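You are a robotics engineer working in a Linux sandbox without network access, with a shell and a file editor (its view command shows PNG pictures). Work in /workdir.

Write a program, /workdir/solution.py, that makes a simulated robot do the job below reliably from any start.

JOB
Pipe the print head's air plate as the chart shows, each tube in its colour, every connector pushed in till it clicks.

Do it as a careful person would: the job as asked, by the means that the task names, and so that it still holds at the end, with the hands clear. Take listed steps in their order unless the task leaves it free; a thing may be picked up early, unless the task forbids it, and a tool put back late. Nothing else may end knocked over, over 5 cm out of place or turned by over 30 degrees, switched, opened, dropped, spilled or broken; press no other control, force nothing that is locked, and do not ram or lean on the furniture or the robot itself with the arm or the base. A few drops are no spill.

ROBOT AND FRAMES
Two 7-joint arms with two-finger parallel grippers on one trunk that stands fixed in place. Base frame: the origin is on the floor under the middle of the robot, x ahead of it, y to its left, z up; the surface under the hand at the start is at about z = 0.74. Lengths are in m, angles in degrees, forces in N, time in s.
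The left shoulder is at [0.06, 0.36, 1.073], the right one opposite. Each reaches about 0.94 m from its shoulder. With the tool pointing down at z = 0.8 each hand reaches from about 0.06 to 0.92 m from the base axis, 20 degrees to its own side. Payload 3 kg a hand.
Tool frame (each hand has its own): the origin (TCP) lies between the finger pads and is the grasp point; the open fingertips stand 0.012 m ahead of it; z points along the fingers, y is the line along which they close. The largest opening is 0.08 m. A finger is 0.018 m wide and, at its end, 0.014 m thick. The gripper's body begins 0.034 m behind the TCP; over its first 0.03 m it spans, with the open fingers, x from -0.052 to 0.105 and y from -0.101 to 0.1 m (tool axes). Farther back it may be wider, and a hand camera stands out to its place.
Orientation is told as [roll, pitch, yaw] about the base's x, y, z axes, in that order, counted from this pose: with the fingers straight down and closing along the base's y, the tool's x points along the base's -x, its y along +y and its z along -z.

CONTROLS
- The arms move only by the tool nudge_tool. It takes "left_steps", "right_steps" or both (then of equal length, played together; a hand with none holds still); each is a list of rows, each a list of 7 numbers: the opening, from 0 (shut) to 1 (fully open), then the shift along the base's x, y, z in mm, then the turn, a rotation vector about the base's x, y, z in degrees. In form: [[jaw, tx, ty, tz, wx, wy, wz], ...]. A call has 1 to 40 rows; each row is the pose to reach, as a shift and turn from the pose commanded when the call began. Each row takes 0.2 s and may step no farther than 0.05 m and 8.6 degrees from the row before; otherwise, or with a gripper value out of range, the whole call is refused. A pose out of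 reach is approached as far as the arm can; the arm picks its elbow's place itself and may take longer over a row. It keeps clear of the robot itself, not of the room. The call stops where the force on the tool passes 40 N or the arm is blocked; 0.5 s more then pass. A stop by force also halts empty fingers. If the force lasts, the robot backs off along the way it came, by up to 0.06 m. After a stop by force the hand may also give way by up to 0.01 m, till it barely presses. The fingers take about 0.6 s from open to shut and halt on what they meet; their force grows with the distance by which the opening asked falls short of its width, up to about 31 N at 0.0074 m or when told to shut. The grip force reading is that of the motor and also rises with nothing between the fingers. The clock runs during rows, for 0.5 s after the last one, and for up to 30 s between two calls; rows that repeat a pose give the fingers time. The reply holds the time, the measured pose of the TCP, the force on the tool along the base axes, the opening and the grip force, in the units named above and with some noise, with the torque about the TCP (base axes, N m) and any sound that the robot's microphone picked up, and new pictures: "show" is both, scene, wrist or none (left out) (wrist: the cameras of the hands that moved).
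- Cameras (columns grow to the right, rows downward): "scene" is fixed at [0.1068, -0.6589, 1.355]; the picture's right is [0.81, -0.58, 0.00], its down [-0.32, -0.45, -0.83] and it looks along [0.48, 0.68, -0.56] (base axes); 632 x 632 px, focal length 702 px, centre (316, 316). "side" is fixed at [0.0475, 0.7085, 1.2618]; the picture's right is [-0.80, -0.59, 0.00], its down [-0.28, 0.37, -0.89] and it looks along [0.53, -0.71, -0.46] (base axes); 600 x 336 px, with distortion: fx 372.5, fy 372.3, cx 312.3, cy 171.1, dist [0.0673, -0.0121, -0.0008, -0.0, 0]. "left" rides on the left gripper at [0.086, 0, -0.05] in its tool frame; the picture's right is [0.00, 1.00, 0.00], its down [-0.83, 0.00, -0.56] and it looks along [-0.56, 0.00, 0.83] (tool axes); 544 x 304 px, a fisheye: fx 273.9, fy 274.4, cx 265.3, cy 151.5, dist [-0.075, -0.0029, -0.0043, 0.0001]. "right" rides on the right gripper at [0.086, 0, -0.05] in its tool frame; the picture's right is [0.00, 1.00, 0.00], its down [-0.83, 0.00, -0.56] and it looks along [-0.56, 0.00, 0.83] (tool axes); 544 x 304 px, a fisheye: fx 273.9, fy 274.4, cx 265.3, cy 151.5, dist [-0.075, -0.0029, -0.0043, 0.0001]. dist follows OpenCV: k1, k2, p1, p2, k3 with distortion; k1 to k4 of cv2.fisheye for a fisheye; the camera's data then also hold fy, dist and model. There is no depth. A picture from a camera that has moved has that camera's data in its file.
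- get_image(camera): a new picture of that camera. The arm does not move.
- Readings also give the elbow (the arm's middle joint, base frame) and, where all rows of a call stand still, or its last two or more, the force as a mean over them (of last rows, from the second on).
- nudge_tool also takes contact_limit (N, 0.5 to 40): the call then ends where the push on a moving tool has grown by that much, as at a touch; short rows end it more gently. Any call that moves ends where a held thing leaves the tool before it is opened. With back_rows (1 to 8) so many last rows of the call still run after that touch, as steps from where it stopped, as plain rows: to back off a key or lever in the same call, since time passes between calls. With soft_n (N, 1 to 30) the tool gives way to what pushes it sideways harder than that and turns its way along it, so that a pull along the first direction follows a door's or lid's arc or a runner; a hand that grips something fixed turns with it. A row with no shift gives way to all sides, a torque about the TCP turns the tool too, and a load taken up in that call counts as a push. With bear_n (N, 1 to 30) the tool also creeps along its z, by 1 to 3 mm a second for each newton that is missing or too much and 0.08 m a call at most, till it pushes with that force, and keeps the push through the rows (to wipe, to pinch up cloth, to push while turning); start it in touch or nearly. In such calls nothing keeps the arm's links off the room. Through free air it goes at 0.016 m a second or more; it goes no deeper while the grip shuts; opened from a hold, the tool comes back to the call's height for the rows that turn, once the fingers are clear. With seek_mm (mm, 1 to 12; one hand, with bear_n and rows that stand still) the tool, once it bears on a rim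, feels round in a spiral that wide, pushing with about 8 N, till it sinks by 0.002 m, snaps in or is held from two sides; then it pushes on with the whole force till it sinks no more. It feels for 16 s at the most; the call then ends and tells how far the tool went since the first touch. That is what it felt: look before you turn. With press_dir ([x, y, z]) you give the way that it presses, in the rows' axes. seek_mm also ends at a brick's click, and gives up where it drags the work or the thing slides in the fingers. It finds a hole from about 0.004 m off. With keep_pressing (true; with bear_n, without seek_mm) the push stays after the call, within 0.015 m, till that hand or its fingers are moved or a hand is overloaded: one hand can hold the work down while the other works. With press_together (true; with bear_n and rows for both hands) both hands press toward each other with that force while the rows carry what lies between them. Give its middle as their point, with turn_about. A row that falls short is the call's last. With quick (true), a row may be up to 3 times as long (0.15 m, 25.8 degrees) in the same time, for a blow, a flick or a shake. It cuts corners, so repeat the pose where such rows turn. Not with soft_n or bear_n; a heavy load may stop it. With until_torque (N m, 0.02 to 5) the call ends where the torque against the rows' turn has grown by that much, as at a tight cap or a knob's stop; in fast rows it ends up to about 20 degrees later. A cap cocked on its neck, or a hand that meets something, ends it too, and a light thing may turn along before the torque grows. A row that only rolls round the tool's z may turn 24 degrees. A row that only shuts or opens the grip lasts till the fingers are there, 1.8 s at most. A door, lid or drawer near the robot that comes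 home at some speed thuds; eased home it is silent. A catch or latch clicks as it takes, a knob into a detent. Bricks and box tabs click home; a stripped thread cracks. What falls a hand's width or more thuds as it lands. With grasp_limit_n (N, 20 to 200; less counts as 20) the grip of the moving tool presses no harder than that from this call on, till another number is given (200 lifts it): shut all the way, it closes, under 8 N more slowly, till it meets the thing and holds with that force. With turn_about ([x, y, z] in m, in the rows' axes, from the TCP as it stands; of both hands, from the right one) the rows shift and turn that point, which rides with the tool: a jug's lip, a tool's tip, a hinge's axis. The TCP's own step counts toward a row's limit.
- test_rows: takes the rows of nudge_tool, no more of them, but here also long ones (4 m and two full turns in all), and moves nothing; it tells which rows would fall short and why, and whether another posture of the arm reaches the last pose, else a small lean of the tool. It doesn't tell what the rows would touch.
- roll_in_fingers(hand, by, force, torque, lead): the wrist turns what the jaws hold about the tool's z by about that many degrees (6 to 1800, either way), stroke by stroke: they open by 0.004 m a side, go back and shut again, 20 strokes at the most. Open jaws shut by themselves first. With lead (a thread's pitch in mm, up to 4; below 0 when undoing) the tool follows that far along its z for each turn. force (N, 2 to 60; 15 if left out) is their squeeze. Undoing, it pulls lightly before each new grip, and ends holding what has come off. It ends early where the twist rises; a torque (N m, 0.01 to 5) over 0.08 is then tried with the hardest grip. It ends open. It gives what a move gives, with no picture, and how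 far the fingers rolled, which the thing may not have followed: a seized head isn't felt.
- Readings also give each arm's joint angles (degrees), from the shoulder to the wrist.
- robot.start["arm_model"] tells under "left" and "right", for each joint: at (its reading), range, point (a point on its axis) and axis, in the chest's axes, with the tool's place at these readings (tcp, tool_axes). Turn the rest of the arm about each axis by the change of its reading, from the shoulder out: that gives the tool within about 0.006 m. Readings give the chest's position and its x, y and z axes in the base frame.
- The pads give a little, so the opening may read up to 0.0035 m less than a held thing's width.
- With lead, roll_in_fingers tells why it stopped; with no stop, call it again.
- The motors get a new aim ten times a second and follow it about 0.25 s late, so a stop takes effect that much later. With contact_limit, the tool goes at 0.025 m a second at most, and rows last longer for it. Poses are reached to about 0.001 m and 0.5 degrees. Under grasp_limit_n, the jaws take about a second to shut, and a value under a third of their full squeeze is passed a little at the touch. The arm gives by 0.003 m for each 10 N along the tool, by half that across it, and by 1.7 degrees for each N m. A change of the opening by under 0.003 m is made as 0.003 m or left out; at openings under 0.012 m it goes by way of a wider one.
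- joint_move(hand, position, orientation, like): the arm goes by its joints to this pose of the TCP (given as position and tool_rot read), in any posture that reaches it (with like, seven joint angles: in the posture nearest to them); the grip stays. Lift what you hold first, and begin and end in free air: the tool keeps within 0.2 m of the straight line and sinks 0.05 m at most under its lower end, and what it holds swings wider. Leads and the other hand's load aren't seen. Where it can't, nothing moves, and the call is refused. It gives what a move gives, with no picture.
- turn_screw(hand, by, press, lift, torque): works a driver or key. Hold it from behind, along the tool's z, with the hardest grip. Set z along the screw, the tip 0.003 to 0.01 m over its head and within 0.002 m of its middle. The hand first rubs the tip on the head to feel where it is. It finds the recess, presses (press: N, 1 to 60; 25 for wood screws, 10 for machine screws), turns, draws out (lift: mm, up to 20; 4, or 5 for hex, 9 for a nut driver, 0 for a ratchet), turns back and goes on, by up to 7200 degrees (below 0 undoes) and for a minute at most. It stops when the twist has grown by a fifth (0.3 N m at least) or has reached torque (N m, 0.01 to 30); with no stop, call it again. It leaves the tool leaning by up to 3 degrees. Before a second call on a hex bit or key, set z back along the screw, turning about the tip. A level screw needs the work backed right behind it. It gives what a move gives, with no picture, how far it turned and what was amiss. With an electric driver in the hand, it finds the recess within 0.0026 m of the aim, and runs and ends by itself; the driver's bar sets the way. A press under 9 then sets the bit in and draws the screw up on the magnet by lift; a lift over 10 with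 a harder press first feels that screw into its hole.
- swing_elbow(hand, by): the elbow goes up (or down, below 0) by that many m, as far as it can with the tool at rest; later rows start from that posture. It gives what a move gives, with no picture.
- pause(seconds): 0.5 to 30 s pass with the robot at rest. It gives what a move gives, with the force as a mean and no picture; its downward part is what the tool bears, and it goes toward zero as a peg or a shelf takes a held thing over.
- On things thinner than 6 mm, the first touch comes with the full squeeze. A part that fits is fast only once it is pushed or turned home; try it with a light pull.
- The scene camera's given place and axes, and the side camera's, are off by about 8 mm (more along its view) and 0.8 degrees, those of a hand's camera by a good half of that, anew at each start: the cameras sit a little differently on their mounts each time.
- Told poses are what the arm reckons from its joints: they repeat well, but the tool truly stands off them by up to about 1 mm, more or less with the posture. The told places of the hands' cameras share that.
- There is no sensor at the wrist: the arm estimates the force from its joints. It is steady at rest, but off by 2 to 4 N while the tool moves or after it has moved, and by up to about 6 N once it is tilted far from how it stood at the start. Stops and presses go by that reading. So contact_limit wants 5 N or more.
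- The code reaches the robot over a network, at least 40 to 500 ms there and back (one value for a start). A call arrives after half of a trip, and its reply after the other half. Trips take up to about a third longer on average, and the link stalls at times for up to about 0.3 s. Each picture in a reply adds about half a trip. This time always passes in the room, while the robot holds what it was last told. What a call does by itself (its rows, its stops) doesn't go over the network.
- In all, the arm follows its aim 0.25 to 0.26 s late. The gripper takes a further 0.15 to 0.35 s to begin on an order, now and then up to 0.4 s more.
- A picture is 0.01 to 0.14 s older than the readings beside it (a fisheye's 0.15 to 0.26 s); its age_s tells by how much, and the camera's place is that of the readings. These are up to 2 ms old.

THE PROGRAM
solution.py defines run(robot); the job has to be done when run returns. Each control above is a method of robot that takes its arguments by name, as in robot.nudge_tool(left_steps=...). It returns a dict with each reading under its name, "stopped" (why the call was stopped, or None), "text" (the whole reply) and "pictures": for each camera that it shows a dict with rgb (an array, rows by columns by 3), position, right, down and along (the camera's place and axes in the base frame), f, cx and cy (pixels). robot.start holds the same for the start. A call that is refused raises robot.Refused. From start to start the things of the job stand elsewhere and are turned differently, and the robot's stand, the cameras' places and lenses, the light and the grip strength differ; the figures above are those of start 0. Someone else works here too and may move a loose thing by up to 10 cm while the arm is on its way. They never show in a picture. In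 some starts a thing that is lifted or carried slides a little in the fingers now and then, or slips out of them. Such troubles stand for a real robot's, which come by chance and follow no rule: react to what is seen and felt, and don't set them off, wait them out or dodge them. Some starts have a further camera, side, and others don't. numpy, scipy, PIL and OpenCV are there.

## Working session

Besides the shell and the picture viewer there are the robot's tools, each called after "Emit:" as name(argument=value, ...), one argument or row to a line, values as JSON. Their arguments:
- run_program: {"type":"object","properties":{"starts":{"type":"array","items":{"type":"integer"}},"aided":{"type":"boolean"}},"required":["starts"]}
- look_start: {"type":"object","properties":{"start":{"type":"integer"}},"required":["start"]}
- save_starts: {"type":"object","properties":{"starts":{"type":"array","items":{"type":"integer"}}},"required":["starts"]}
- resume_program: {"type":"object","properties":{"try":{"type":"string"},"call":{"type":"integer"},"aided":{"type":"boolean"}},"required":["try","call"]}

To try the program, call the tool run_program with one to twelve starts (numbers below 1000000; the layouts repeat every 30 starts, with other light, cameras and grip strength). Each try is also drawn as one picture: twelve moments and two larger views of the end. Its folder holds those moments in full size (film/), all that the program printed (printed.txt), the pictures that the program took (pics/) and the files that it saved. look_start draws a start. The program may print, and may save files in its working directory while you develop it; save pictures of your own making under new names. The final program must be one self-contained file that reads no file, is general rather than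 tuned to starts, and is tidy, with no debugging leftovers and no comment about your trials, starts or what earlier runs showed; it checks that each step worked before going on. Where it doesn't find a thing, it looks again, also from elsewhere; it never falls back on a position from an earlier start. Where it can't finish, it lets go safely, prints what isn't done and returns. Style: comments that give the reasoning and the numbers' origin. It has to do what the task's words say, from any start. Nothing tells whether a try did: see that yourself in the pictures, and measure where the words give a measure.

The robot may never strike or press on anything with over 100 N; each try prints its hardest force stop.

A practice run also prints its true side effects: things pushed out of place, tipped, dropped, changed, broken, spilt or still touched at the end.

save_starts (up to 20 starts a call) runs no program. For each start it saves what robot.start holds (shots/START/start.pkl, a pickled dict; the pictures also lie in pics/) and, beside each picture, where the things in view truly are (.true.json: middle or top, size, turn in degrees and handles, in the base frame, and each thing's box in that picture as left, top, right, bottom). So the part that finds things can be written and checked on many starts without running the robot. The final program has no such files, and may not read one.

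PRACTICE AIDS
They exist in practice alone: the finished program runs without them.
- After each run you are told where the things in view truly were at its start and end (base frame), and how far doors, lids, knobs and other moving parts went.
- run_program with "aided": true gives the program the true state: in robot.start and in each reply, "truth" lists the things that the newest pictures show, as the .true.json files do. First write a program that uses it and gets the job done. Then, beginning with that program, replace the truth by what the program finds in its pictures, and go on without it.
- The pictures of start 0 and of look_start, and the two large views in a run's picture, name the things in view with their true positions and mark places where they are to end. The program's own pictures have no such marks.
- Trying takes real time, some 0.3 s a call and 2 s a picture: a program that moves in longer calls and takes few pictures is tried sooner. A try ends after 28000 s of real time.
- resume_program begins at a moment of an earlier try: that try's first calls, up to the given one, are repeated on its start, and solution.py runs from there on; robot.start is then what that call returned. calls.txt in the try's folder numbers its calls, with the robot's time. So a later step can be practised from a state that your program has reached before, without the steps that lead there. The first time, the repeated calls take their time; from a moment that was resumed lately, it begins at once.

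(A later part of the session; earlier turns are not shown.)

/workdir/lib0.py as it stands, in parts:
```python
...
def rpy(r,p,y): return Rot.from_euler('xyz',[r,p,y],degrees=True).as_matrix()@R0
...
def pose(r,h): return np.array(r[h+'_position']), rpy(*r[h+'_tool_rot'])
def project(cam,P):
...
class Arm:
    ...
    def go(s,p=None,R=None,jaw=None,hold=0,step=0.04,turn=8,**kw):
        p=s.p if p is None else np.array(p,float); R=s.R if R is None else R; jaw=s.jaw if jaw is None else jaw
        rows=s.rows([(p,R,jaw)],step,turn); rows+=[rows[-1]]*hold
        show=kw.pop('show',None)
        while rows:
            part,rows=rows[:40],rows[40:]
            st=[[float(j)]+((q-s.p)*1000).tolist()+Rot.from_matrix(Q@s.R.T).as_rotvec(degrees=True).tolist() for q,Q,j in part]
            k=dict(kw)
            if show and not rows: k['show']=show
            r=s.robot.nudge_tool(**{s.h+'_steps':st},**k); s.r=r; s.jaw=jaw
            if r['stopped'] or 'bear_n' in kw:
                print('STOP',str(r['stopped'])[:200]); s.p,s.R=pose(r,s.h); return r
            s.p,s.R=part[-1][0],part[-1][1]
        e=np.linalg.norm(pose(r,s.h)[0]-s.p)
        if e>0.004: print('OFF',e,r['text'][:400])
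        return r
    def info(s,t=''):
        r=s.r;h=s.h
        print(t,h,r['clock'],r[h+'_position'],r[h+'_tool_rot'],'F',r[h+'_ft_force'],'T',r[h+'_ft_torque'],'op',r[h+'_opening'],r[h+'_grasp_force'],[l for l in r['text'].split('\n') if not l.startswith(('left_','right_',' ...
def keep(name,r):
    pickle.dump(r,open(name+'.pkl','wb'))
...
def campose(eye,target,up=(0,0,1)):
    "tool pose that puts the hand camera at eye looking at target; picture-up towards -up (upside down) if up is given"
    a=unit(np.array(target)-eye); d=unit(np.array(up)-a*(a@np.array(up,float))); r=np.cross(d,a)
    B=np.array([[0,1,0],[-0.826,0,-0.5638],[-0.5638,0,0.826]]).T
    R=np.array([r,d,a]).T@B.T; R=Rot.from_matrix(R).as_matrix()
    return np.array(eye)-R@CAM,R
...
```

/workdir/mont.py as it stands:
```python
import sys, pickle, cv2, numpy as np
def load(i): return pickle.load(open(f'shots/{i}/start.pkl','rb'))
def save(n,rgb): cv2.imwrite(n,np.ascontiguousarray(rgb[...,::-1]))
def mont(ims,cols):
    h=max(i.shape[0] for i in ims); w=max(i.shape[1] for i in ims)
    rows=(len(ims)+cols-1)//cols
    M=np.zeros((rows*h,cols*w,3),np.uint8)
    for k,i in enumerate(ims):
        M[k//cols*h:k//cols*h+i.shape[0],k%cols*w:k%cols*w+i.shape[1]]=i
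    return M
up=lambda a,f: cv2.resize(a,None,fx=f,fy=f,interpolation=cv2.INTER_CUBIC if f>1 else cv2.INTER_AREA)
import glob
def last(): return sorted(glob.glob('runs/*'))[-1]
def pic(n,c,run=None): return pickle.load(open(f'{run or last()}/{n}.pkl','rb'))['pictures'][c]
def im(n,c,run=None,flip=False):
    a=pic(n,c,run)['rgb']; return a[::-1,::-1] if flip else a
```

Emit:
resume_program(
  try="004_start0",
  call=12,
  aided=true,
)

```text
start 0: the program ran to its end; ended at 52 s after 24 calls; force stops 0; side effects: none; picture: runs/005_start0/film.png
truly, at the start (base frame, m): black air tube middle [0.392, 0.361, 0.743]; black tube connector middle [0.394, 0.256, 0.746], turned 31.0 degrees; black tube connector middle [0.433, 0.265, 0.746], turned -178.0 degrees; green air tube middle [0.722, 0.356, 0.744]; green tube connector middle [0.756, 0.254, 0.746], turned -155.0 degrees; green tube connector middle [0.781, 0.276, 0.746], turned -157.0 degrees; orange air tube middle [0.682, 0.364, 0.744]; orange tube connector middle [0.658, 0.264, 0.746], turned 174.0 degrees; orange tube connector middle [0.683, 0.261, 0.747], turned -153.0 degrees; green air tube middle [0.362, -0.285, 0.742]; green tube connector middle [0.387, -0.183, 0.746], turned -24.0 degrees; green tube connector middle [0.423, -0.2, 0.746], turned -24.0 degrees; orange air tube middle [0.516, -0.326, 0.743]; orange tube connector middle [0.526, -0.222, 0.746], turned 87.0 degrees; orange tube connector middle [0.564, -0.234, 0.746], turned 2.0 degrees; green air tube middle [0.477, 0.37, 0.743]
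truly, at the end (base frame, m): black air tube middle [0.392, 0.361, 0.743]; black tube connector middle [0.394, 0.256, 0.746], turned 31.0 degrees; black tube connector middle [0.433, 0.265, 0.746], turned -178.0 degrees; green air tube middle [0.722, 0.356, 0.744]; green tube connector middle [0.756, 0.254, 0.746], turned -155.0 degrees; green tube connector middle [0.781, 0.276, 0.746], turned -157.0 degrees; orange air tube middle [0.682, 0.364, 0.744]; orange tube connector middle [0.658, 0.264, 0.746], turned 174.0 degrees; orange tube connector middle [0.683, 0.261, 0.747], turned -153.0 degrees; green air tube middle [0.362, -0.285, 0.742]; green tube connector middle [0.387, -0.183, 0.746], turned -24.0 degrees; green tube connector middle [0.423, -0.2, 0.746], turned -24.0 degrees; orange air tube middle [0.571, -0.1, 0.835]; orange tube connector middle [0.494, -0.118, 0.813], turned -3.0 degrees; orange tube connector middle [0.576, -0.188, 0.751], turned -5.0 degrees; green air tube middle [0.477, 0.37, 0.743]
.9, -0.3]
right_ft_force: [-1.8, 7.2, 28.6]
right_ft_torque: [0.14, -0.27, 0.06]
right_opening: 0.0116
right_grasp_force: 31.6
right_joint angles: [127.5, 87.9, -60.2, 135.6, 148.7, 16.0, -43.2]
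right_elbow: [-0.076, -0.0652, 1.0441]
right joints allow a turn about the tool's z of: [180.0, -180.0]
chest position: [-0.0006, 0.0003, 1.073]
chest axes: [[1.0, 0.0, 0.0005], [0.0, 1.0, -0.0003], [-0.0005, 0.0003, 1.0]]
['stopped', 'text', 'clock', 'left_position', 'left_tool_rot', 'left_ft_force', 'left_ft_torque', 'left_opening', 'left_grasp_force', 'left_joint angles', 'left_elbow', 'right_position', 'right_tool_rot', 'right_ft_force', 'right_ft_torque', 'right_opening', 'right_grasp_force', 'right_joint angles', 'right_elbow', "right joints allow a turn about the tool's z of", 'chest position', 'chest axes', 'truth', 'pictures']
OFF 0.010397595875970642 clock: 46.9
left_position: [0.524, -0.0422, 0.9211]
left_tool_rot: [-0.1, -24.5, -111.0]
left_ft_force: [1.7, 1.8, 0.7]
left_mean force: [1.74, 1.77, 0.68]
left_ft_torque: [-0.14, -0.07, 0.14]
left_opening: 0.08
left_grasp_force: 0.0
left_joint angles: [-8.4, 29.0, 47.3, 118.1, 5.1, 35.8, -81.0]
left_elbow: [0.2689, 0.33, 1.3219]
right_position: [0.4847, -0.1187, 0.8103]
right_tool_rot: [0.4, -55.
     o [0.493, -0.119, 0.813] 1 -3.0
     g [0.423, -0.2, 0.746] 90 -24.0
OFF 0.006445153217728886 clock: 48.3
left_position: [0.5242, -0.0423, 0.921]
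left_tool_rot: [-0.1, -24.5, -110.9]
left_ft_force: [1.7, 1.8, 0.6]
left_ft_torque: [-0.15, -0.07, 0.14]
left_opening: 0.08
left_grasp_force: 0.1
left_joint angles: [-8.4, 29.0, 47.3, 118.1, 5.1, 35.8, -81.0]
left_elbow: [0.2689, 0.33, 1.3219]
right_position: [0.4848, -0.1187, 0.8103]
right_tool_rot: [0.3, -55.6, -0.3]
right_ft_force: [-2.5, 5.8,
OFF 0.006445153217728886 clock: 50.4
left_position: [0.5244, -0.0425, 0.9208]
left_tool_rot: [-0.2, -24.5, -110.9]
left_ft_force: [1.0, 1.9, 0.7]
left_mean force: [1.02, 1.96, 0.74]
left_ft_torque: [-0.07, -0.12, 0.11]
left_opening: 0.08
left_grasp_force: 0.0
left_joint angles: [-8.4, 29.0, 47.3, 118.1, 5.1, 35.8, -81.0]
left_elbow: [0.2689, 0.33, 1.3219]
right_position: [0.4848, -0.1187, 0.8103]
right_tool_rot: [0.3, -55
 right 50.4 [0.4848, -0.1187, 0.8103] [0.3, -55.5, -0.2] F [-1.2, -0.6, -0.8] T [0.08, -0.09, -0.01] op 0.0236 0.1 []
 right 51.7 [0.428, -0.1208, 0.8434] [0.1, -54.8, 0.0] F [-1.8, -0.8, -0.5] T [0.13, -0.17, -0.02] op 0.0236 0.1 []
     o [0.494, -0.118, 0.813] 2 -3.0
     o [0.576, -0.188, 0.751] 67 -5.0
```

```bash
cd /workdir; sed -i "s/print('OFF',e,r\['text'\]\[:400\])/print('OFF',round(e,4))/" lib0.py; grep -E '^ *[0-9]* right|^    |ound' runs/005_start0/printed.txt | cut -c1-200
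python3 -c "
from mont import *
save('v/a.png',mont([up(im('a1','left',flip=1),1.5),up(im('a3','left',flip=1),1.5),up(im('a0','right',flip=1),1.5),up(im('a2','right',flip=1),1.5),up(im('a5','left',flip=1),1.5),im('a4','scene')[100:556]],2))
"
```

```text
 right 29.9 [0.4857, -0.1207, 0.8271] [0.1, -55.1, -0.1] F [-0.6, -1.1, 0.0] T [0.01, 0.07, 0.14] op 0.0116 31.2 []
     o [0.494, -0.121, 0.823] 1 -1.0
     g [0.423, -0.2, 0.746] 90 -24.0
0 right 31.5 [0.4856, -0.1208, 0.8252] [0.2, -55.1, -0.1] F [-1.7, -1.4, -0.6] T [0.16, -0.13, 0.09] op 0.0116 30.5 []
1 right 32.6 [0.4858, -0.1208, 0.8236] [0.1, -55.1, -0.1] F [-0.6, -2.4, 0.1] T [0.24, -0.02, 0.17] op 0.0116 30.7 []
2 right 33.7 [0.4857, -0.1208, 0.8223] [0.2, -55.2, -0.1] F [0.0, -1.7, 2.0] T [0.12, -0.01, 0.27] op 0.0116 31.4 []
3 right 34.8 [0.4856, -0.1208, 0.8223] [0.2, -55.5, -0.1] F [0.4, -1.1, 7.8] T [0.13, -0.05, 0.29] op 0.0116 31.4 []
4 right 35.9 [0.4855, -0.1207, 0.8222] [0.1, -55.5, -0.1] F [0.3, -0.3, 13.5] T [0.11, -0.04, 0.33] op 0.0116 30.7 []
5 right 37.0 [0.4854, -0.1207, 0.8222] [0.1, -55.7, -0.1] F [0.8, 0.5, 18.6] T [0.12, -0.09, 0.34] op 0.0116 30.9 []
6 right 38.1 [0.4853, -0.1207, 0.8222] [0.1, -55.9, -0.1] F [1.2, 1.1, 23.8] T [0.13, -0.13, 0.36] op 0.0116 31.4 []
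7 right 39.2 [0.485, -0.1204, 0.8211] [0.0, -56.0, -0.1] F [0.6, 2.1, 28.0] T [0.12, -0.08, 0.34] op 0.0116 31.1 []
8 right 40.3 [0.4847, -0.1199, 0.818] [0.1, -55.8, -0.2] F [-1.5, 2.9, 24.4] T [0.14, -0.13, 0.21] op 0.0116 30.8 []
9 right 41.4 [0.4847, -0.1199, 0.8179] [0.1, -55.9, -0.2] F [-1.4, 3.0, 26.9] T [0.13, -0.15, 0.23] op 0.0116 31.2 []
10 right 42.5 [0.4845, -0.1195, 0.8153] [0.2, -56.0, -0.2] F [-1.2, 5.2, 26.7] T [0.02, -0.2, 0.0] op 0.0117 30.7 []
11 right 43.6 [0.4848, -0.1187, 0.8104] [0.4, -55.6, -0.3] F [-2.3, 4.5, 17.9] T [0.13, -0.23, 0.02] op 0.0117 31.2 []
12 right 44.7 [0.4848, -0.1187, 0.8103] [0.4, -55.7, -0.3] F [-2.3, 6.5, 23.2] T [0.12, -0.26, 0.04] op 0.0116 31.0 []
13 right 45.8 [0.4847, -0.1187, 0.8103] [0.4, -55.9, -0.3] F [-1.8, 7.2, 28.6] T [0.14, -0.27, 0.06] op 0.0116 31.6 []
     o [0.493, -0.119, 0.813] 1 -3.0
     g [0.423, -0.2, 0.746] 90 -24.0
 right 50.4 [0.4848, -0.1187, 0.8103] [0.3, -55.5, -0.2] F [-1.2, -0.6, -0.8] T [0.08, -0.09, -0.01] op 0.0236 0.1 []
 right 51.7 [0.428, -0.1208, 0.8434] [0.1, -54.8, 0.0] F [-1.8, -0.8, -0.5] T [0.13, -0.17, -0.02] op 0.0236 0.1 []
     o [0.494, -0.118, 0.813] 2 -3.0
     o [0.576, -0.188, 0.751] 67 -5.0
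```

View /workdir/v/a.png

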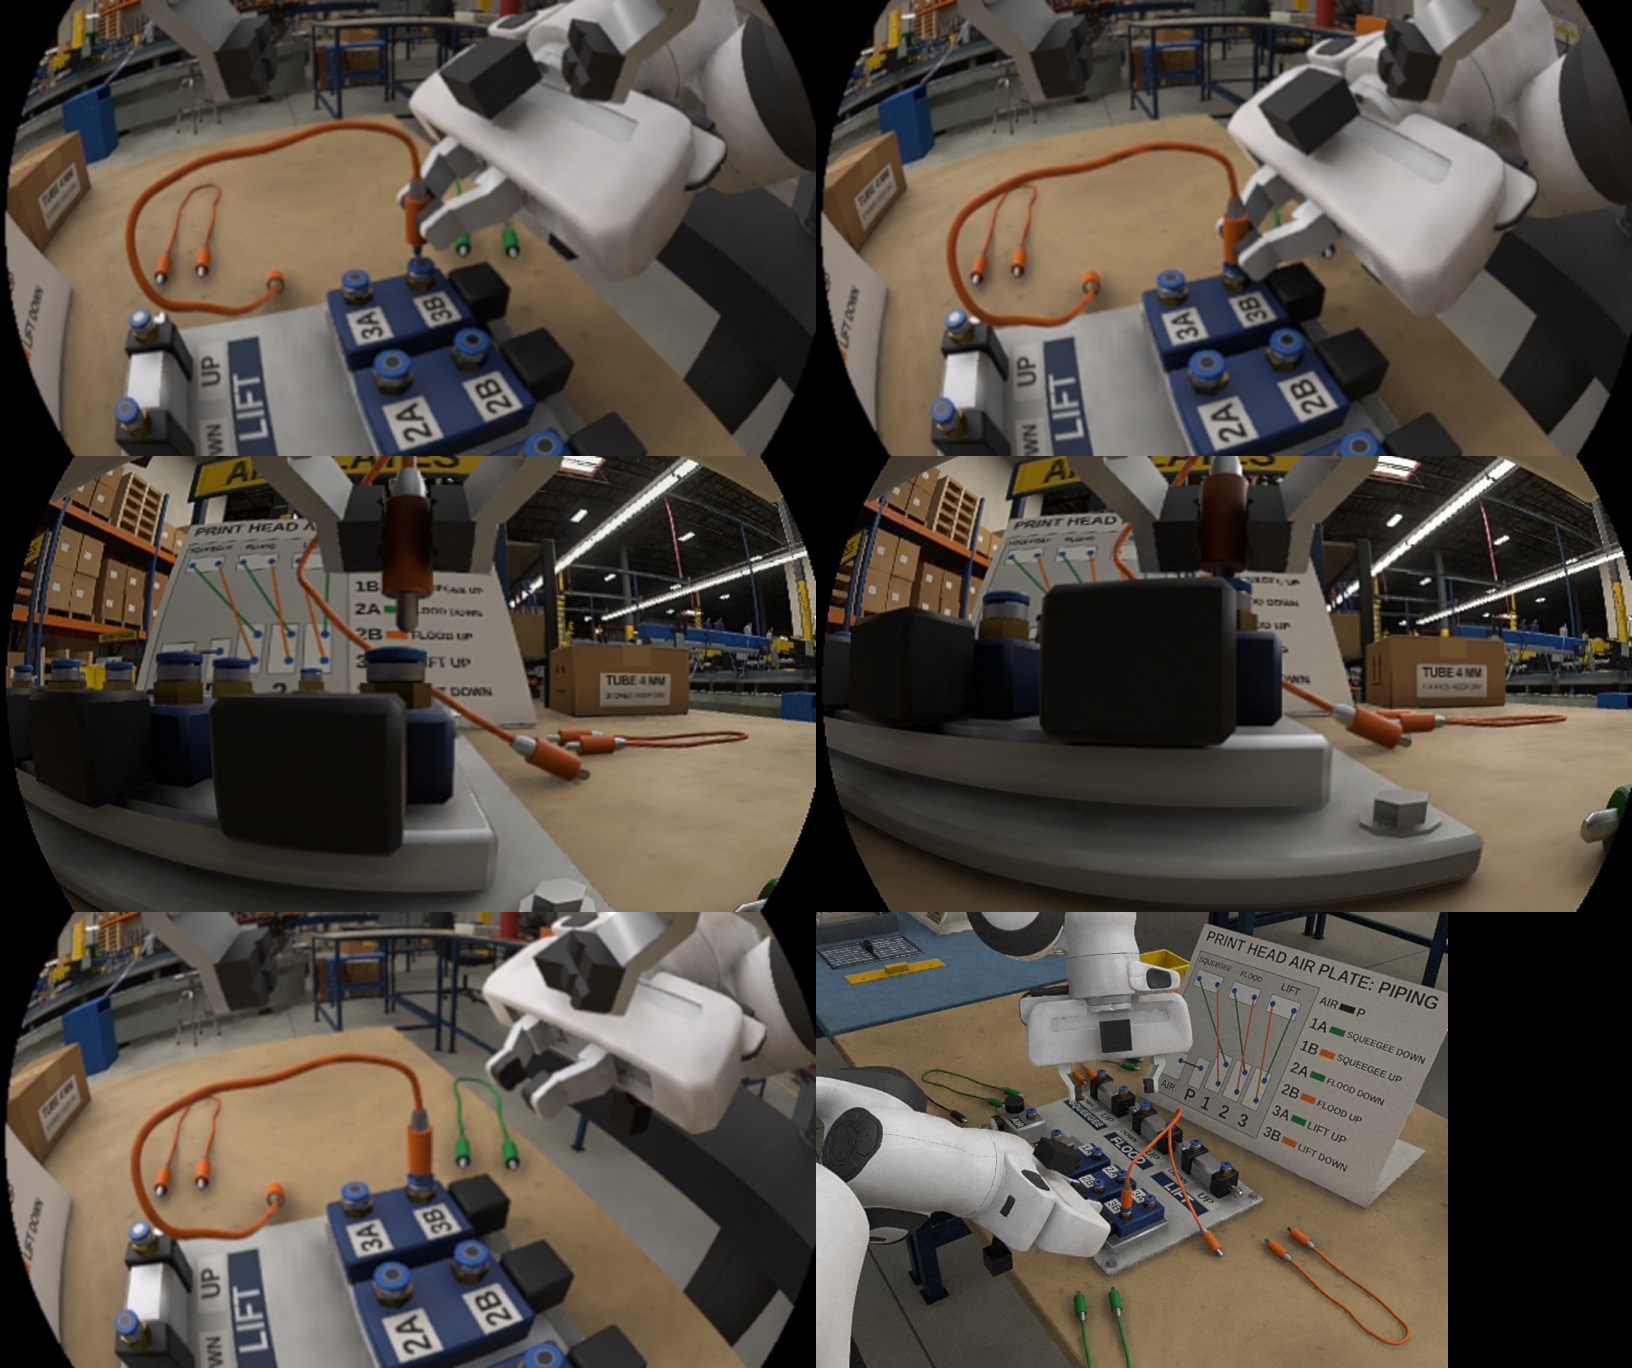

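```bash
cd /workdir; cat runs/005_start0/calls.txt | sed -n 12,17p; cat > exp.py <<'E'
def held(r,p):
    ts=[t for t in r['truth'] if 'connector' in t['name']]
    for t in sorted(ts,key=lambda t:np.linalg.norm(np.array(t['centre'])-p))[:1]: print('    ',t['name'][:1],t['centre'],t['tilt'],t['yaw'],t['foot_top_z'])
def run(robot):
    A=Arm(robot,'right'); B=Arm(robot,'left')
    A.go(A.p+[0,.0022,0],hold=1); A.info()
    for k in range(24):
        A.go(A.p-[0,0,.001 if k>1 else .002],hold=1); A.info(k)
        if 'click' in A.r['text'] or A.r['stopped'] or A.r['right_ft_force'][2]>30: break
    print([l for l in A.r['text'].split('\n') if not l.startswith(('left_','right_'))])
    keep('a2',A.go(hold=1,show='both')); held(A.r,A.p)
    keep('a3',robot.get_image(camera='left'))
    A.go(A.p+[0,0,.004])
    A.go(jaw=.3,hold=2); A.info()
    keep('a4',A.go(A.p-A.R[:,2]*0.07,hold=1,show='both')); A.info(); held(A.r,np.array([.494,-.12,.82]))
    keep('a5',robot.get_image(camera='left'))
E
cat lib0.py exp.py > solution.py
```

```text
12 25.2 s nudge_tool
13 27.5 s nudge_tool
14 28.6 s nudge_tool
15 29.9 s nudge_tool
16 30.3 s get_image
17 31.5 s nudge_tool
```

Emit:
resume_program(
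  try="005_start0",
  call=15,
  aided=true,
)

```text
start 0: the program ran to its end; ended at 65 s after 31 calls; force stops 0; side effects: none; picture: runs/006_start0/film.png
truly, at the start (base frame, m): black air tube middle [0.392, 0.361, 0.743]; black tube connector middle [0.394, 0.256, 0.746], turned 31.0 degrees; black tube connector middle [0.433, 0.265, 0.746], turned -178.0 degrees; green air tube middle [0.722, 0.356, 0.744]; green tube connector middle [0.756, 0.254, 0.746], turned -155.0 degrees; green tube connector middle [0.781, 0.276, 0.746], turned -157.0 degrees; orange air tube middle [0.682, 0.364, 0.744]; orange tube connector middle [0.658, 0.264, 0.746], turned 174.0 degrees; orange tube connector middle [0.683, 0.261, 0.747], turned -153.0 degrees; green air tube middle [0.362, -0.285, 0.742]; green tube connector middle [0.387, -0.183, 0.746], turned -24.0 degrees; green tube connector middle [0.423, -0.2, 0.746], turned -24.0 degrees; orange air tube middle [0.516, -0.326, 0.743]; orange tube connector middle [0.526, -0.222, 0.746], turned 87.0 degrees; orange tube connector middle [0.564, -0.234, 0.746], turned 2.0 degrees; green air tube middle [0.477, 0.37, 0.743]
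truly, at the end (base frame, m): black air tube middle [0.392, 0.361, 0.743]; black tube connector middle [0.394, 0.256, 0.746], turned 31.0 degrees; black tube connector middle [0.433, 0.265, 0.746], turned -178.0 degrees; green air tube middle [0.722, 0.356, 0.744]; green tube connector middle [0.756, 0.254, 0.746], turned -155.0 degrees; green tube connector middle [0.781, 0.276, 0.746], turned -157.0 degrees; orange air tube middle [0.682, 0.364, 0.744]; orange tube connector middle [0.658, 0.264, 0.746], turned 174.0 degrees; orange tube connector middle [0.683, 0.261, 0.747], turned -153.0 degrees; green air tube middle [0.362, -0.285, 0.742]; green tube connector middle [0.387, -0.183, 0.746], turned -24.0 degrees; green tube connector middle [0.423, -0.2, 0.746], turned -24.0 degrees; orange air tube middle [0.569, -0.097, 0.83]; orange tube connector middle [0.493, -0.118, 0.809], turned -2.0 degrees; orange tube connector middle [0.576, -0.187, 0.751], turned -2.0 degrees; green air tube middle [0.477, 0.37, 0.743]
.1184, 0.8192] [0.2, -55.3, -0.2] F [-4.2, -0.6, 11.0] T [0.1, -0.02, 0.15] op 0.0116 30.8 []
OFF 0.0046
10 right 43.5 [0.4845, -0.1184, 0.8186] [0.2, -55.4, -0.2] F [-4.0, -0.8, 13.2] T [0.23, 0.01, 0.18] op 0.0116 31.3 []
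OFF 0.0056
11 right 44.6 [0.4845, -0.1184, 0.8186] [0.2, -55.5, -0.2] F [-3.9, -0.6, 14.2] T [0.22, 0.0, 0.16] op 0.0116 31.3 []
OFF 0.0061
12 right 45.7 [0.4845, -0.1184, 0.8181] [0.2, -55.5, -0.2] F [-3.5, -0.4, 15.2] T [0.17, -0.06, 0.21] op 0.0116 30.5 []
OFF 0.0065
13 right 46.8 [0.4848, -0.1183, 0.8176] [0.2, -55.4, -0.4] F [-4.3, 0.9, 18.7] T [0.13, 0.03, 0.08] op 0.0116 31.3 []
OFF 0.0075
14 right 47.9 [0.4848, -0.1183, 0.8176] [0.2, -55.4, -0.3] F [-3.6, 0.8, 18.5] T [0.12, 0.01, 0.09] op 0.0116 30.8 []
OFF 0.0069
15 right 49.0 [0.4845, -0.1182, 0.8159] [0.1, -55.5, -0.3] F [-4.5, -0.4, 18.2] T [0.12, 0.0, 0.12] op 0.0116 30.9 []
OFF 0.0064
16 right 50.2 [0.4847, -0.1183, 0.8145] [0.1, -55.4, -0.3] F [-4.8, 0.3, 16.7] T [0.09, 0.0, 0.13] op 0.0116 30.9 ['heard: snap']
OFF 0.0074
17 right 51.3 [0.4847, -0.1183, 0.8145] [0.1, -55.4, -0.3] F [-4.8, 0.5, 18.9] T [0.08, -0.02, 0.13] op 0.0116 31.3 []
OFF 0.007
18 right 52.5 [0.4848, -0.1183, 0.8131] [0.1, -55.5, -0.3] F [-5.5, -1.3, 18.2] T [0.28, -0.12, 0.32] op 0.0116 30.7 []
OFF 0.008
19 right 53.6 [0.4848, -0.1183, 0.8131] [0.1, -55.6, -0.3] F [-5.2, -1.0, 21.6] T [0.27, -0.16, 0.33] op 0.0116 31.7 []
OFF 0.0089
20 right 54.7 [0.4847, -0.1183, 0.813] [0.1, -55.7, -0.3] F [-5.0, -0.8, 24.2] T [0.28, -0.2, 0.34] op 0.0116 31.2 []
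OFF 0.0098
21 right 55.8 [0.4847, -0.1183, 0.8129] [0.1, -55.9, -0.4] F [-4.8, -0.7, 26.7] T [0.29, -0.25, 0.34] op 0.0116 30.8 []
OFF 0.0098
22 right 56.9 [0.4845, -0.1182, 0.8119] [0.1, -55.9, -0.4] F [-4.6, 0.5, 26.6] T [0.16, -0.34, 0.32] op 0.0116 30.6 []
OFF 0.0097
23 right 58.0 [0.4847, -0.1184, 0.8108] [0.1, -55.9, -0.4] F [-3.1, -0.2, 26.0] T [0.17, -0.18, 0.32] op 0.0116 31.7 []
['clock: 58.0', "right joints allow a turn about the tool's z of: [190.0, -180.0]", 'chest position: [-0.0006, 0.0001, 1.073]', 'chest axes: [[1.0, 0.0, 0.0005], [0.0, 1.0, -0.0001], [-0.0005, 0.0001, 1.0]]']
OFF 0.0097
     o [0.493, -0.118, 0.809] 0 -2.0 [0.786, 0.832]
OFF 0.0057
OFF 0.0057
 right 62.7 [0.4847, -0.1184, 0.8108] [0.1, -55.6, -0.3] F [-0.8, -2.0, -0.5] T [0.15, 0.04, 0.3] op 0.0236 0.0 []
 right 64.0 [0.4284, -0.1184, 0.8452] [-0.1, -54.9, -0.1] F [-0.7, -1.8, 0.7] T [0.17, 0.17, 0.09] op 0.0236 0.0 []
     o [0.493, -0.118, 0.809] 0 -2.0 [0.786, 0.832]
```

```bash
cd /workdir; grep -E '^ *[0-9]* right|^    |ound' runs/006_start0/printed.txt | cut -c1-200 | head -12
python3 -c "
from mont import *
save('v/a.png',mont([up(im('a5','left',run=r,flip=1)[80:220,200:360],4) for r in ['runs/005_start0','runs/006_start0']],2))
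"
```

```text
 right 31.2 [0.4854, -0.1181, 0.8269] [0.1, -55.1, 0.0] F [-2.2, -1.1, -0.3] T [0.11, 0.03, -0.05] op 0.0116 31.2 []
0 right 32.3 [0.4851, -0.1181, 0.8252] [0.1, -55.1, 0.0] F [0.1, -0.6, -0.8] T [0.08, -0.04, -0.13] op 0.0116 31.6 []
1 right 33.4 [0.4852, -0.1179, 0.8233] [0.1, -55.1, -0.1] F [-0.2, -1.1, -0.8] T [0.01, -0.02, 0.12] op 0.0116 30.6 []
2 right 34.5 [0.4852, -0.118, 0.8222] [0.2, -55.2, -0.1] F [-0.1, -1.7, 1.0] T [0.0, 0.07, 0.19] op 0.0116 31.3 []
3 right 35.7 [0.4851, -0.118, 0.8217] [0.1, -55.2, -0.1] F [0.8, -1.8, 1.7] T [-0.01, -0.03, 0.18] op 0.0116 31.5 []
4 right 36.8 [0.4851, -0.1181, 0.8215] [0.2, -55.2, -0.1] F [0.8, -1.7, 2.4] T [0.0, -0.03, 0.18] op 0.0116 30.9 []
5 right 37.9 [0.4849, -0.1182, 0.8207] [0.2, -55.3, -0.1] F [0.8, -1.8, 4.4] T [0.04, -0.02, 0.26] op 0.0116 31.1 []
6 right 39.0 [0.4849, -0.1182, 0.8204] [0.2, -55.3, -0.1] F [0.0, -1.2, 5.7] T [0.01, -0.06, 0.23] op 0.0116 30.8 []
7 right 40.1 [0.4846, -0.1184, 0.8197] [0.2, -55.3, -0.1] F [-0.5, 0.1, 7.1] T [0.0, -0.02, 0.19] op 0.0116 30.9 []
8 right 41.2 [0.4847, -0.1184, 0.8196] [0.2, -55.3, -0.1] F [-3.8, -0.6, 8.7] T [0.04, 0.01, 0.17] op 0.0116 31.1 []
9 right 42.4 [0.4847, -0.1184, 0.8192] [0.2, -55.3, -0.2] F [-4.2, -0.6, 11.0] T [0.1, -0.02, 0.15] op 0.0116 30.8 []
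10 right 43.5 [0.4845, -0.1184, 0.8186] [0.2, -55.4, -0.2] F [-4.0, -0.8, 13.2] T [0.23, 0.01, 0.18] op 0.0116 31.3 []
```

View /workdir/v/a.png

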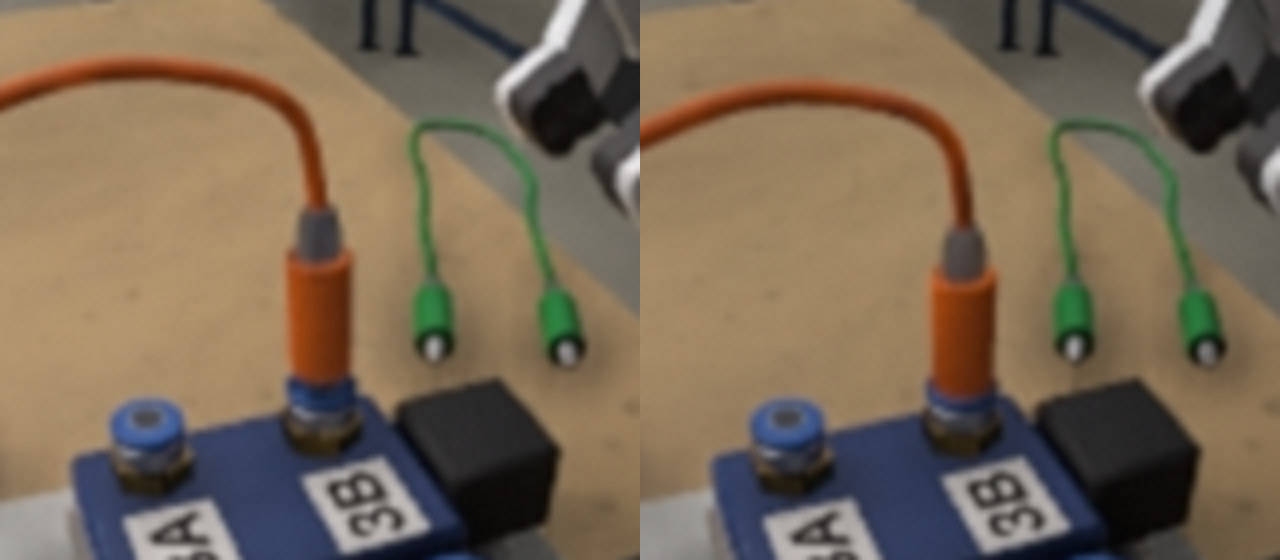

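```bash
cd /workdir; sed -i "s/if e>0.004: print/if e>0.012: print/" lib0.py; cat > exp.py <<'E'
def held(A):
    r=A.r; p,R=pose(r,A.h)
    ts=[t for t in r['truth'] if 'connector' in t['name']]
    for t in sorted(ts,key=lambda t:np.linalg.norm(np.array(t['centre'])-p))[:1]: print('    ',t['name'][:1],t['centre'],t['tilt'],t['yaw'],t['foot_top_z'],'tool',((np.array(t['centre'])-p)@R*1000).round(1))
def run(robot):
    A=Arm(robot,'right'); B=Arm(robot,'left')
    R=rpy(0,-10,0)
    p,Q=campose(np.array([.55,.12,.89]),(.54,-.12,.81))
    B.go(p,Q)
    port=np.array([.531,-.119,.796]); T=port+[.0095,0,-.004]; L=.023; piv=np.array([-.0034,0,.0082])
    at=lambda b: T+L*np.array([np.sin(np.radians(b)),0,np.cos(np.radians(b))])-R@piv
    A.go(at(45)+[.003,0,.06],R)
    keep('a0',A.go(at(45)+[.003,0,0],hold=1,show='wrist',contact_limit=8)); A.info(); held(A)
    keep('b0',robot.get_image(camera='left'))
    for b in [45,37,30,22,15,7,0,-4]:
        A.go(at(b),hold=1,show='wrist' if b in(30,15,0,-4) else None); A.info(b)
        if b in(30,15,0,-4): held(A)
    keep('b1',robot.get_image(camera='left'))
    A.go(A.p+[.004,0,0]); keep('a1',A.go(A.p+[0,0,.015],hold=1,show='wrist')); A.info(); held(A)
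    keep('b2',robot.get_image(camera='left'))
E
cat lib0.py exp.py > solution.py
```

```text
(no output)
```

Emit:
resume_program(
  try="004_start0",
  call=12,
  aided=true,
)

```text
start 0: the program ran to its end; ended at 46 s after 16 calls; force stops 0; side effects: air pluga is still touched; picture: runs/007_start0/film.png
truly, at the start (base frame, m): black air tube middle [0.392, 0.361, 0.743]; black tube connector middle [0.394, 0.256, 0.746], turned 31.0 degrees; black tube connector middle [0.433, 0.265, 0.746], turned -178.0 degrees; green air tube middle [0.722, 0.356, 0.744]; green tube connector middle [0.756, 0.254, 0.746], turned -155.0 degrees; green tube connector middle [0.781, 0.276, 0.746], turned -157.0 degrees; orange air tube middle [0.682, 0.364, 0.744]; orange tube connector middle [0.658, 0.264, 0.746], turned 174.0 degrees; orange tube connector middle [0.683, 0.261, 0.747], turned -153.0 degrees; green air tube middle [0.362, -0.285, 0.742]; green tube connector middle [0.387, -0.183, 0.746], turned -24.0 degrees; green tube connector middle [0.423, -0.2, 0.746], turned -24.0 degrees; orange air tube middle [0.516, -0.326, 0.743]; orange tube connector middle [0.526, -0.222, 0.746], turned 87.0 degrees; orange tube connector middle [0.564, -0.234, 0.746], turned 2.0 degrees; green air tube middle [0.477, 0.37, 0.743]
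truly, at the end (base frame, m): black air tube middle [0.392, 0.361, 0.743]; black tube connector middle [0.394, 0.256, 0.746], turned 31.0 degrees; black tube connector middle [0.433, 0.265, 0.746], turned -178.0 degrees; green air tube middle [0.722, 0.356, 0.744]; green tube connector middle [0.756, 0.254, 0.746], turned -155.0 degrees; green tube connector middle [0.781, 0.276, 0.746], turned -157.0 degrees; orange air tube middle [0.682, 0.364, 0.744]; orange tube connector middle [0.658, 0.264, 0.746], turned 174.0 degrees; orange tube connector middle [0.683, 0.261, 0.747], turned -153.0 degrees; green air tube middle [0.362, -0.285, 0.742]; green tube connector middle [0.387, -0.183, 0.746], turned -24.0 degrees; green tube connector middle [0.423, -0.2, 0.746], turned -24.0 degrees; orange air tube middle [0.621, -0.107, 0.829]; orange tube connector middle [0.545, -0.12, 0.826], turned -4.0 degrees; orange tube connector middle [0.582, -0.189, 0.751], turned -15.0 degrees; green air tube middle [0.477, 0.37, 0.743]
 right 33.4 [0.5551, -0.1196, 0.8154] [0.0, -10.0, -0.2] F [-1.1, 0.2, -1.5] T [-0.07, -0.19, 0.07] op 0.0116 31.2 []
     o [0.558, -0.119, 0.806] 45 -2.0 [0.786, 0.827] tool [-1.2  0.6  9.8]
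45 right 34.9 [0.552, -0.1194, 0.8152] [0.0, -10.0, -0.2] F [-0.6, -0.8, -1.1] T [0.22, -0.08, -0.06] op 0.0116 30.5 []
37 right 36.0 [0.5508, -0.1201, 0.8173] [0.0, -10.3, -0.2] F [4.0, -0.3, -0.9] T [0.1, -0.18, -0.02] op 0.0116 31.4 []
30 right 37.1 [0.5492, -0.1201, 0.819] [0.0, -10.4, -0.2] F [6.5, -0.6, -2.3] T [0.04, -0.06, -0.1] op 0.0116 31.4 []
     o [0.553, -0.12, 0.81] 40 -4.0 [0.788, 0.832] tool [-2.1  0.1  9.5]
22 right 38.3 [0.5478, -0.1199, 0.8204] [0.0, -10.6, -0.3] F [7.1, 1.4, -4.6] T [0.1, -0.57, -0.22] op 0.0116 31.0 []
15 right 39.4 [0.5453, -0.1199, 0.8223] [0.0, -10.8, -0.3] F [8.6, 0.3, -0.7] T [0.23, -0.51, -0.07] op 0.0117 30.6 []
     o [0.55, -0.12, 0.813] 29 -4.0 [0.789, 0.836] tool [-2.9 -0.1 10. ]
7 right 40.6 [0.5418, -0.12, 0.8237] [-0.1, -10.7, -0.3] F [8.2, -0.4, 1.8] T [0.19, -0.4, -0.07] op 0.0117 30.8 []
0 right 41.7 [0.5385, -0.1197, 0.8232] [0.0, -10.5, -0.2] F [5.2, 0.1, 1.0] T [0.07, -0.35, -0.02] op 0.0118 30.9 []
     o [0.545, -0.12, 0.813] 15 -4.0 [0.789, 0.837] tool [-4.5 -0.3 11.2]
-4 right 42.9 [0.5366, -0.1198, 0.8227] [0.0, -10.5, -0.3] F [4.5, 0.3, 0.9] T [0.01, -0.36, -0.05] op 0.0118 31.0 []
     o [0.543, -0.12, 0.813] 11 -4.0 [0.789, 0.836] tool [-4.5 -0.2 10.7]
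 right 45.3 [0.5381, -0.1196, 0.8365] [0.0, -10.0, -0.2] F [-1.0, 0.9, -2.2] T [-0.04, -0.16, -0.11] op 0.0118 30.9 []
     o [0.545, -0.119, 0.826] 11 -4.0 [0.803, 0.85] tool [-5.   0.6 11.5]
```

```bash
cd /workdir; python3 -c "
from mont import *
r='runs/007_start0'
save('v/a.png',mont([up(im('b0','left',r,1),1.5),up(im('b2','left',r,1),1.5),up(im('a0','right',r,1),1.5),up(im('a1','right',r,1),1.5)],2))
"
```

```text
(no output)
```

View /workdir/v/a.png

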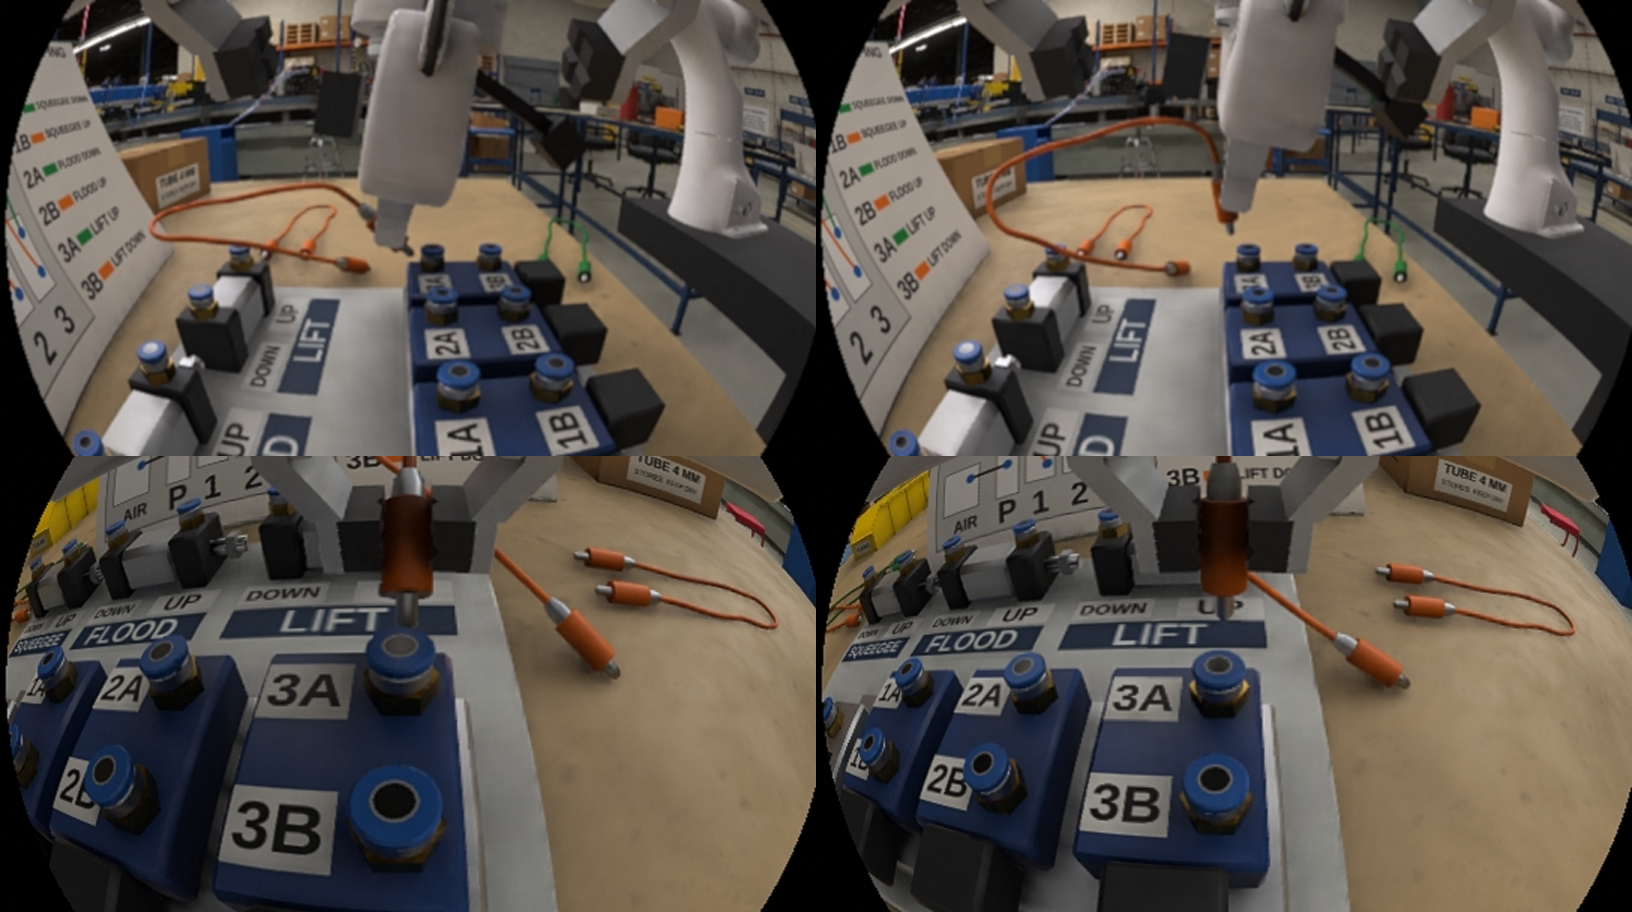

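```bash
cd /workdir; cat > t3.py <<'E'
from mont import *
from lib0 import *
r=pickle.load(open('runs/007_start0/a0.pkl','rb')); p,R=pose(r,'right')
cam=pic('b0','left','runs/007_start0')
ims=[]
for y in (0,0.1):
    g=np.arange(-130,131,0.4)*1e-3; h=np.arange(-130,40,0.4)*1e-3
    P=p+g[None,:,None]*R[:,0]+h[:,None,None]*R[:,2]+y*R[:,1]
    uv=project(cam,P).astype(np.float32)
    a=cv2.remap(cam['rgb'],uv[...,0],uv[...,1],cv2.INTER_CUBIC)
    a=np.clip(a*1.6,0,255).astype(np.uint8)
    for k in range(-120,121,20):
        x=int((k+130)/.4); a[::4,x]=(255,255,0); cv2.putText(a,str(k),(x,10),0,.35,(255,255,0))
    for k in range(-120,40,20):
        x=int((k+130)/.4); a[x,::4]=(255,255,0); cv2.putText(a,str(k),(0,x),0,.35,(255,255,0))
    ims.append(a)
save('v/a.png',mont(ims,2))
E
python3 t3.py
cat > exp.py <<'E'
def held(A,pr=True):
    r=A.r; p,R=pose(r,A.h)
    ts=[t for t in r['truth'] if 'connector' in t['name']]
    t=sorted(ts,key=lambda t:np.linalg.norm(np.array(t['centre'])-p))[0]
    if pr: print('    ',t['name'][:1],t['centre'],t['tilt'],t['yaw'],t['foot_top_z'],'tool',((np.array(t['centre'])-p)@R*1000).round(1))
    return np.array(t['centre']),t['tilt']
def run(robot):
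    A=Arm(robot,'right')
    A.go(A.p+[-.0096,.0003,0],hold=1,show='wrist'); A.info(); held(A)
    A.go(A.p-[0,0,.005])
    for k in range(16):
        A.go(A.p-[0,0,.0015]); A.info(k)
        if 'heard' in A.r['text'] or A.r['stopped'] or A.r['right_ft_force'][2]>27: break
    A.go(hold=1,show='wrist'); held(A)
    for k in range(16):
        A.go(A.p+[0,0,.002]); A.info(k)
        if 'heard' in A.r['text'] or A.r['stopped']: break
    A.go(hold=1,show='wrist'); held(A)
E
cat lib0.py exp.py > solution.py
```

```text
(no output)
```

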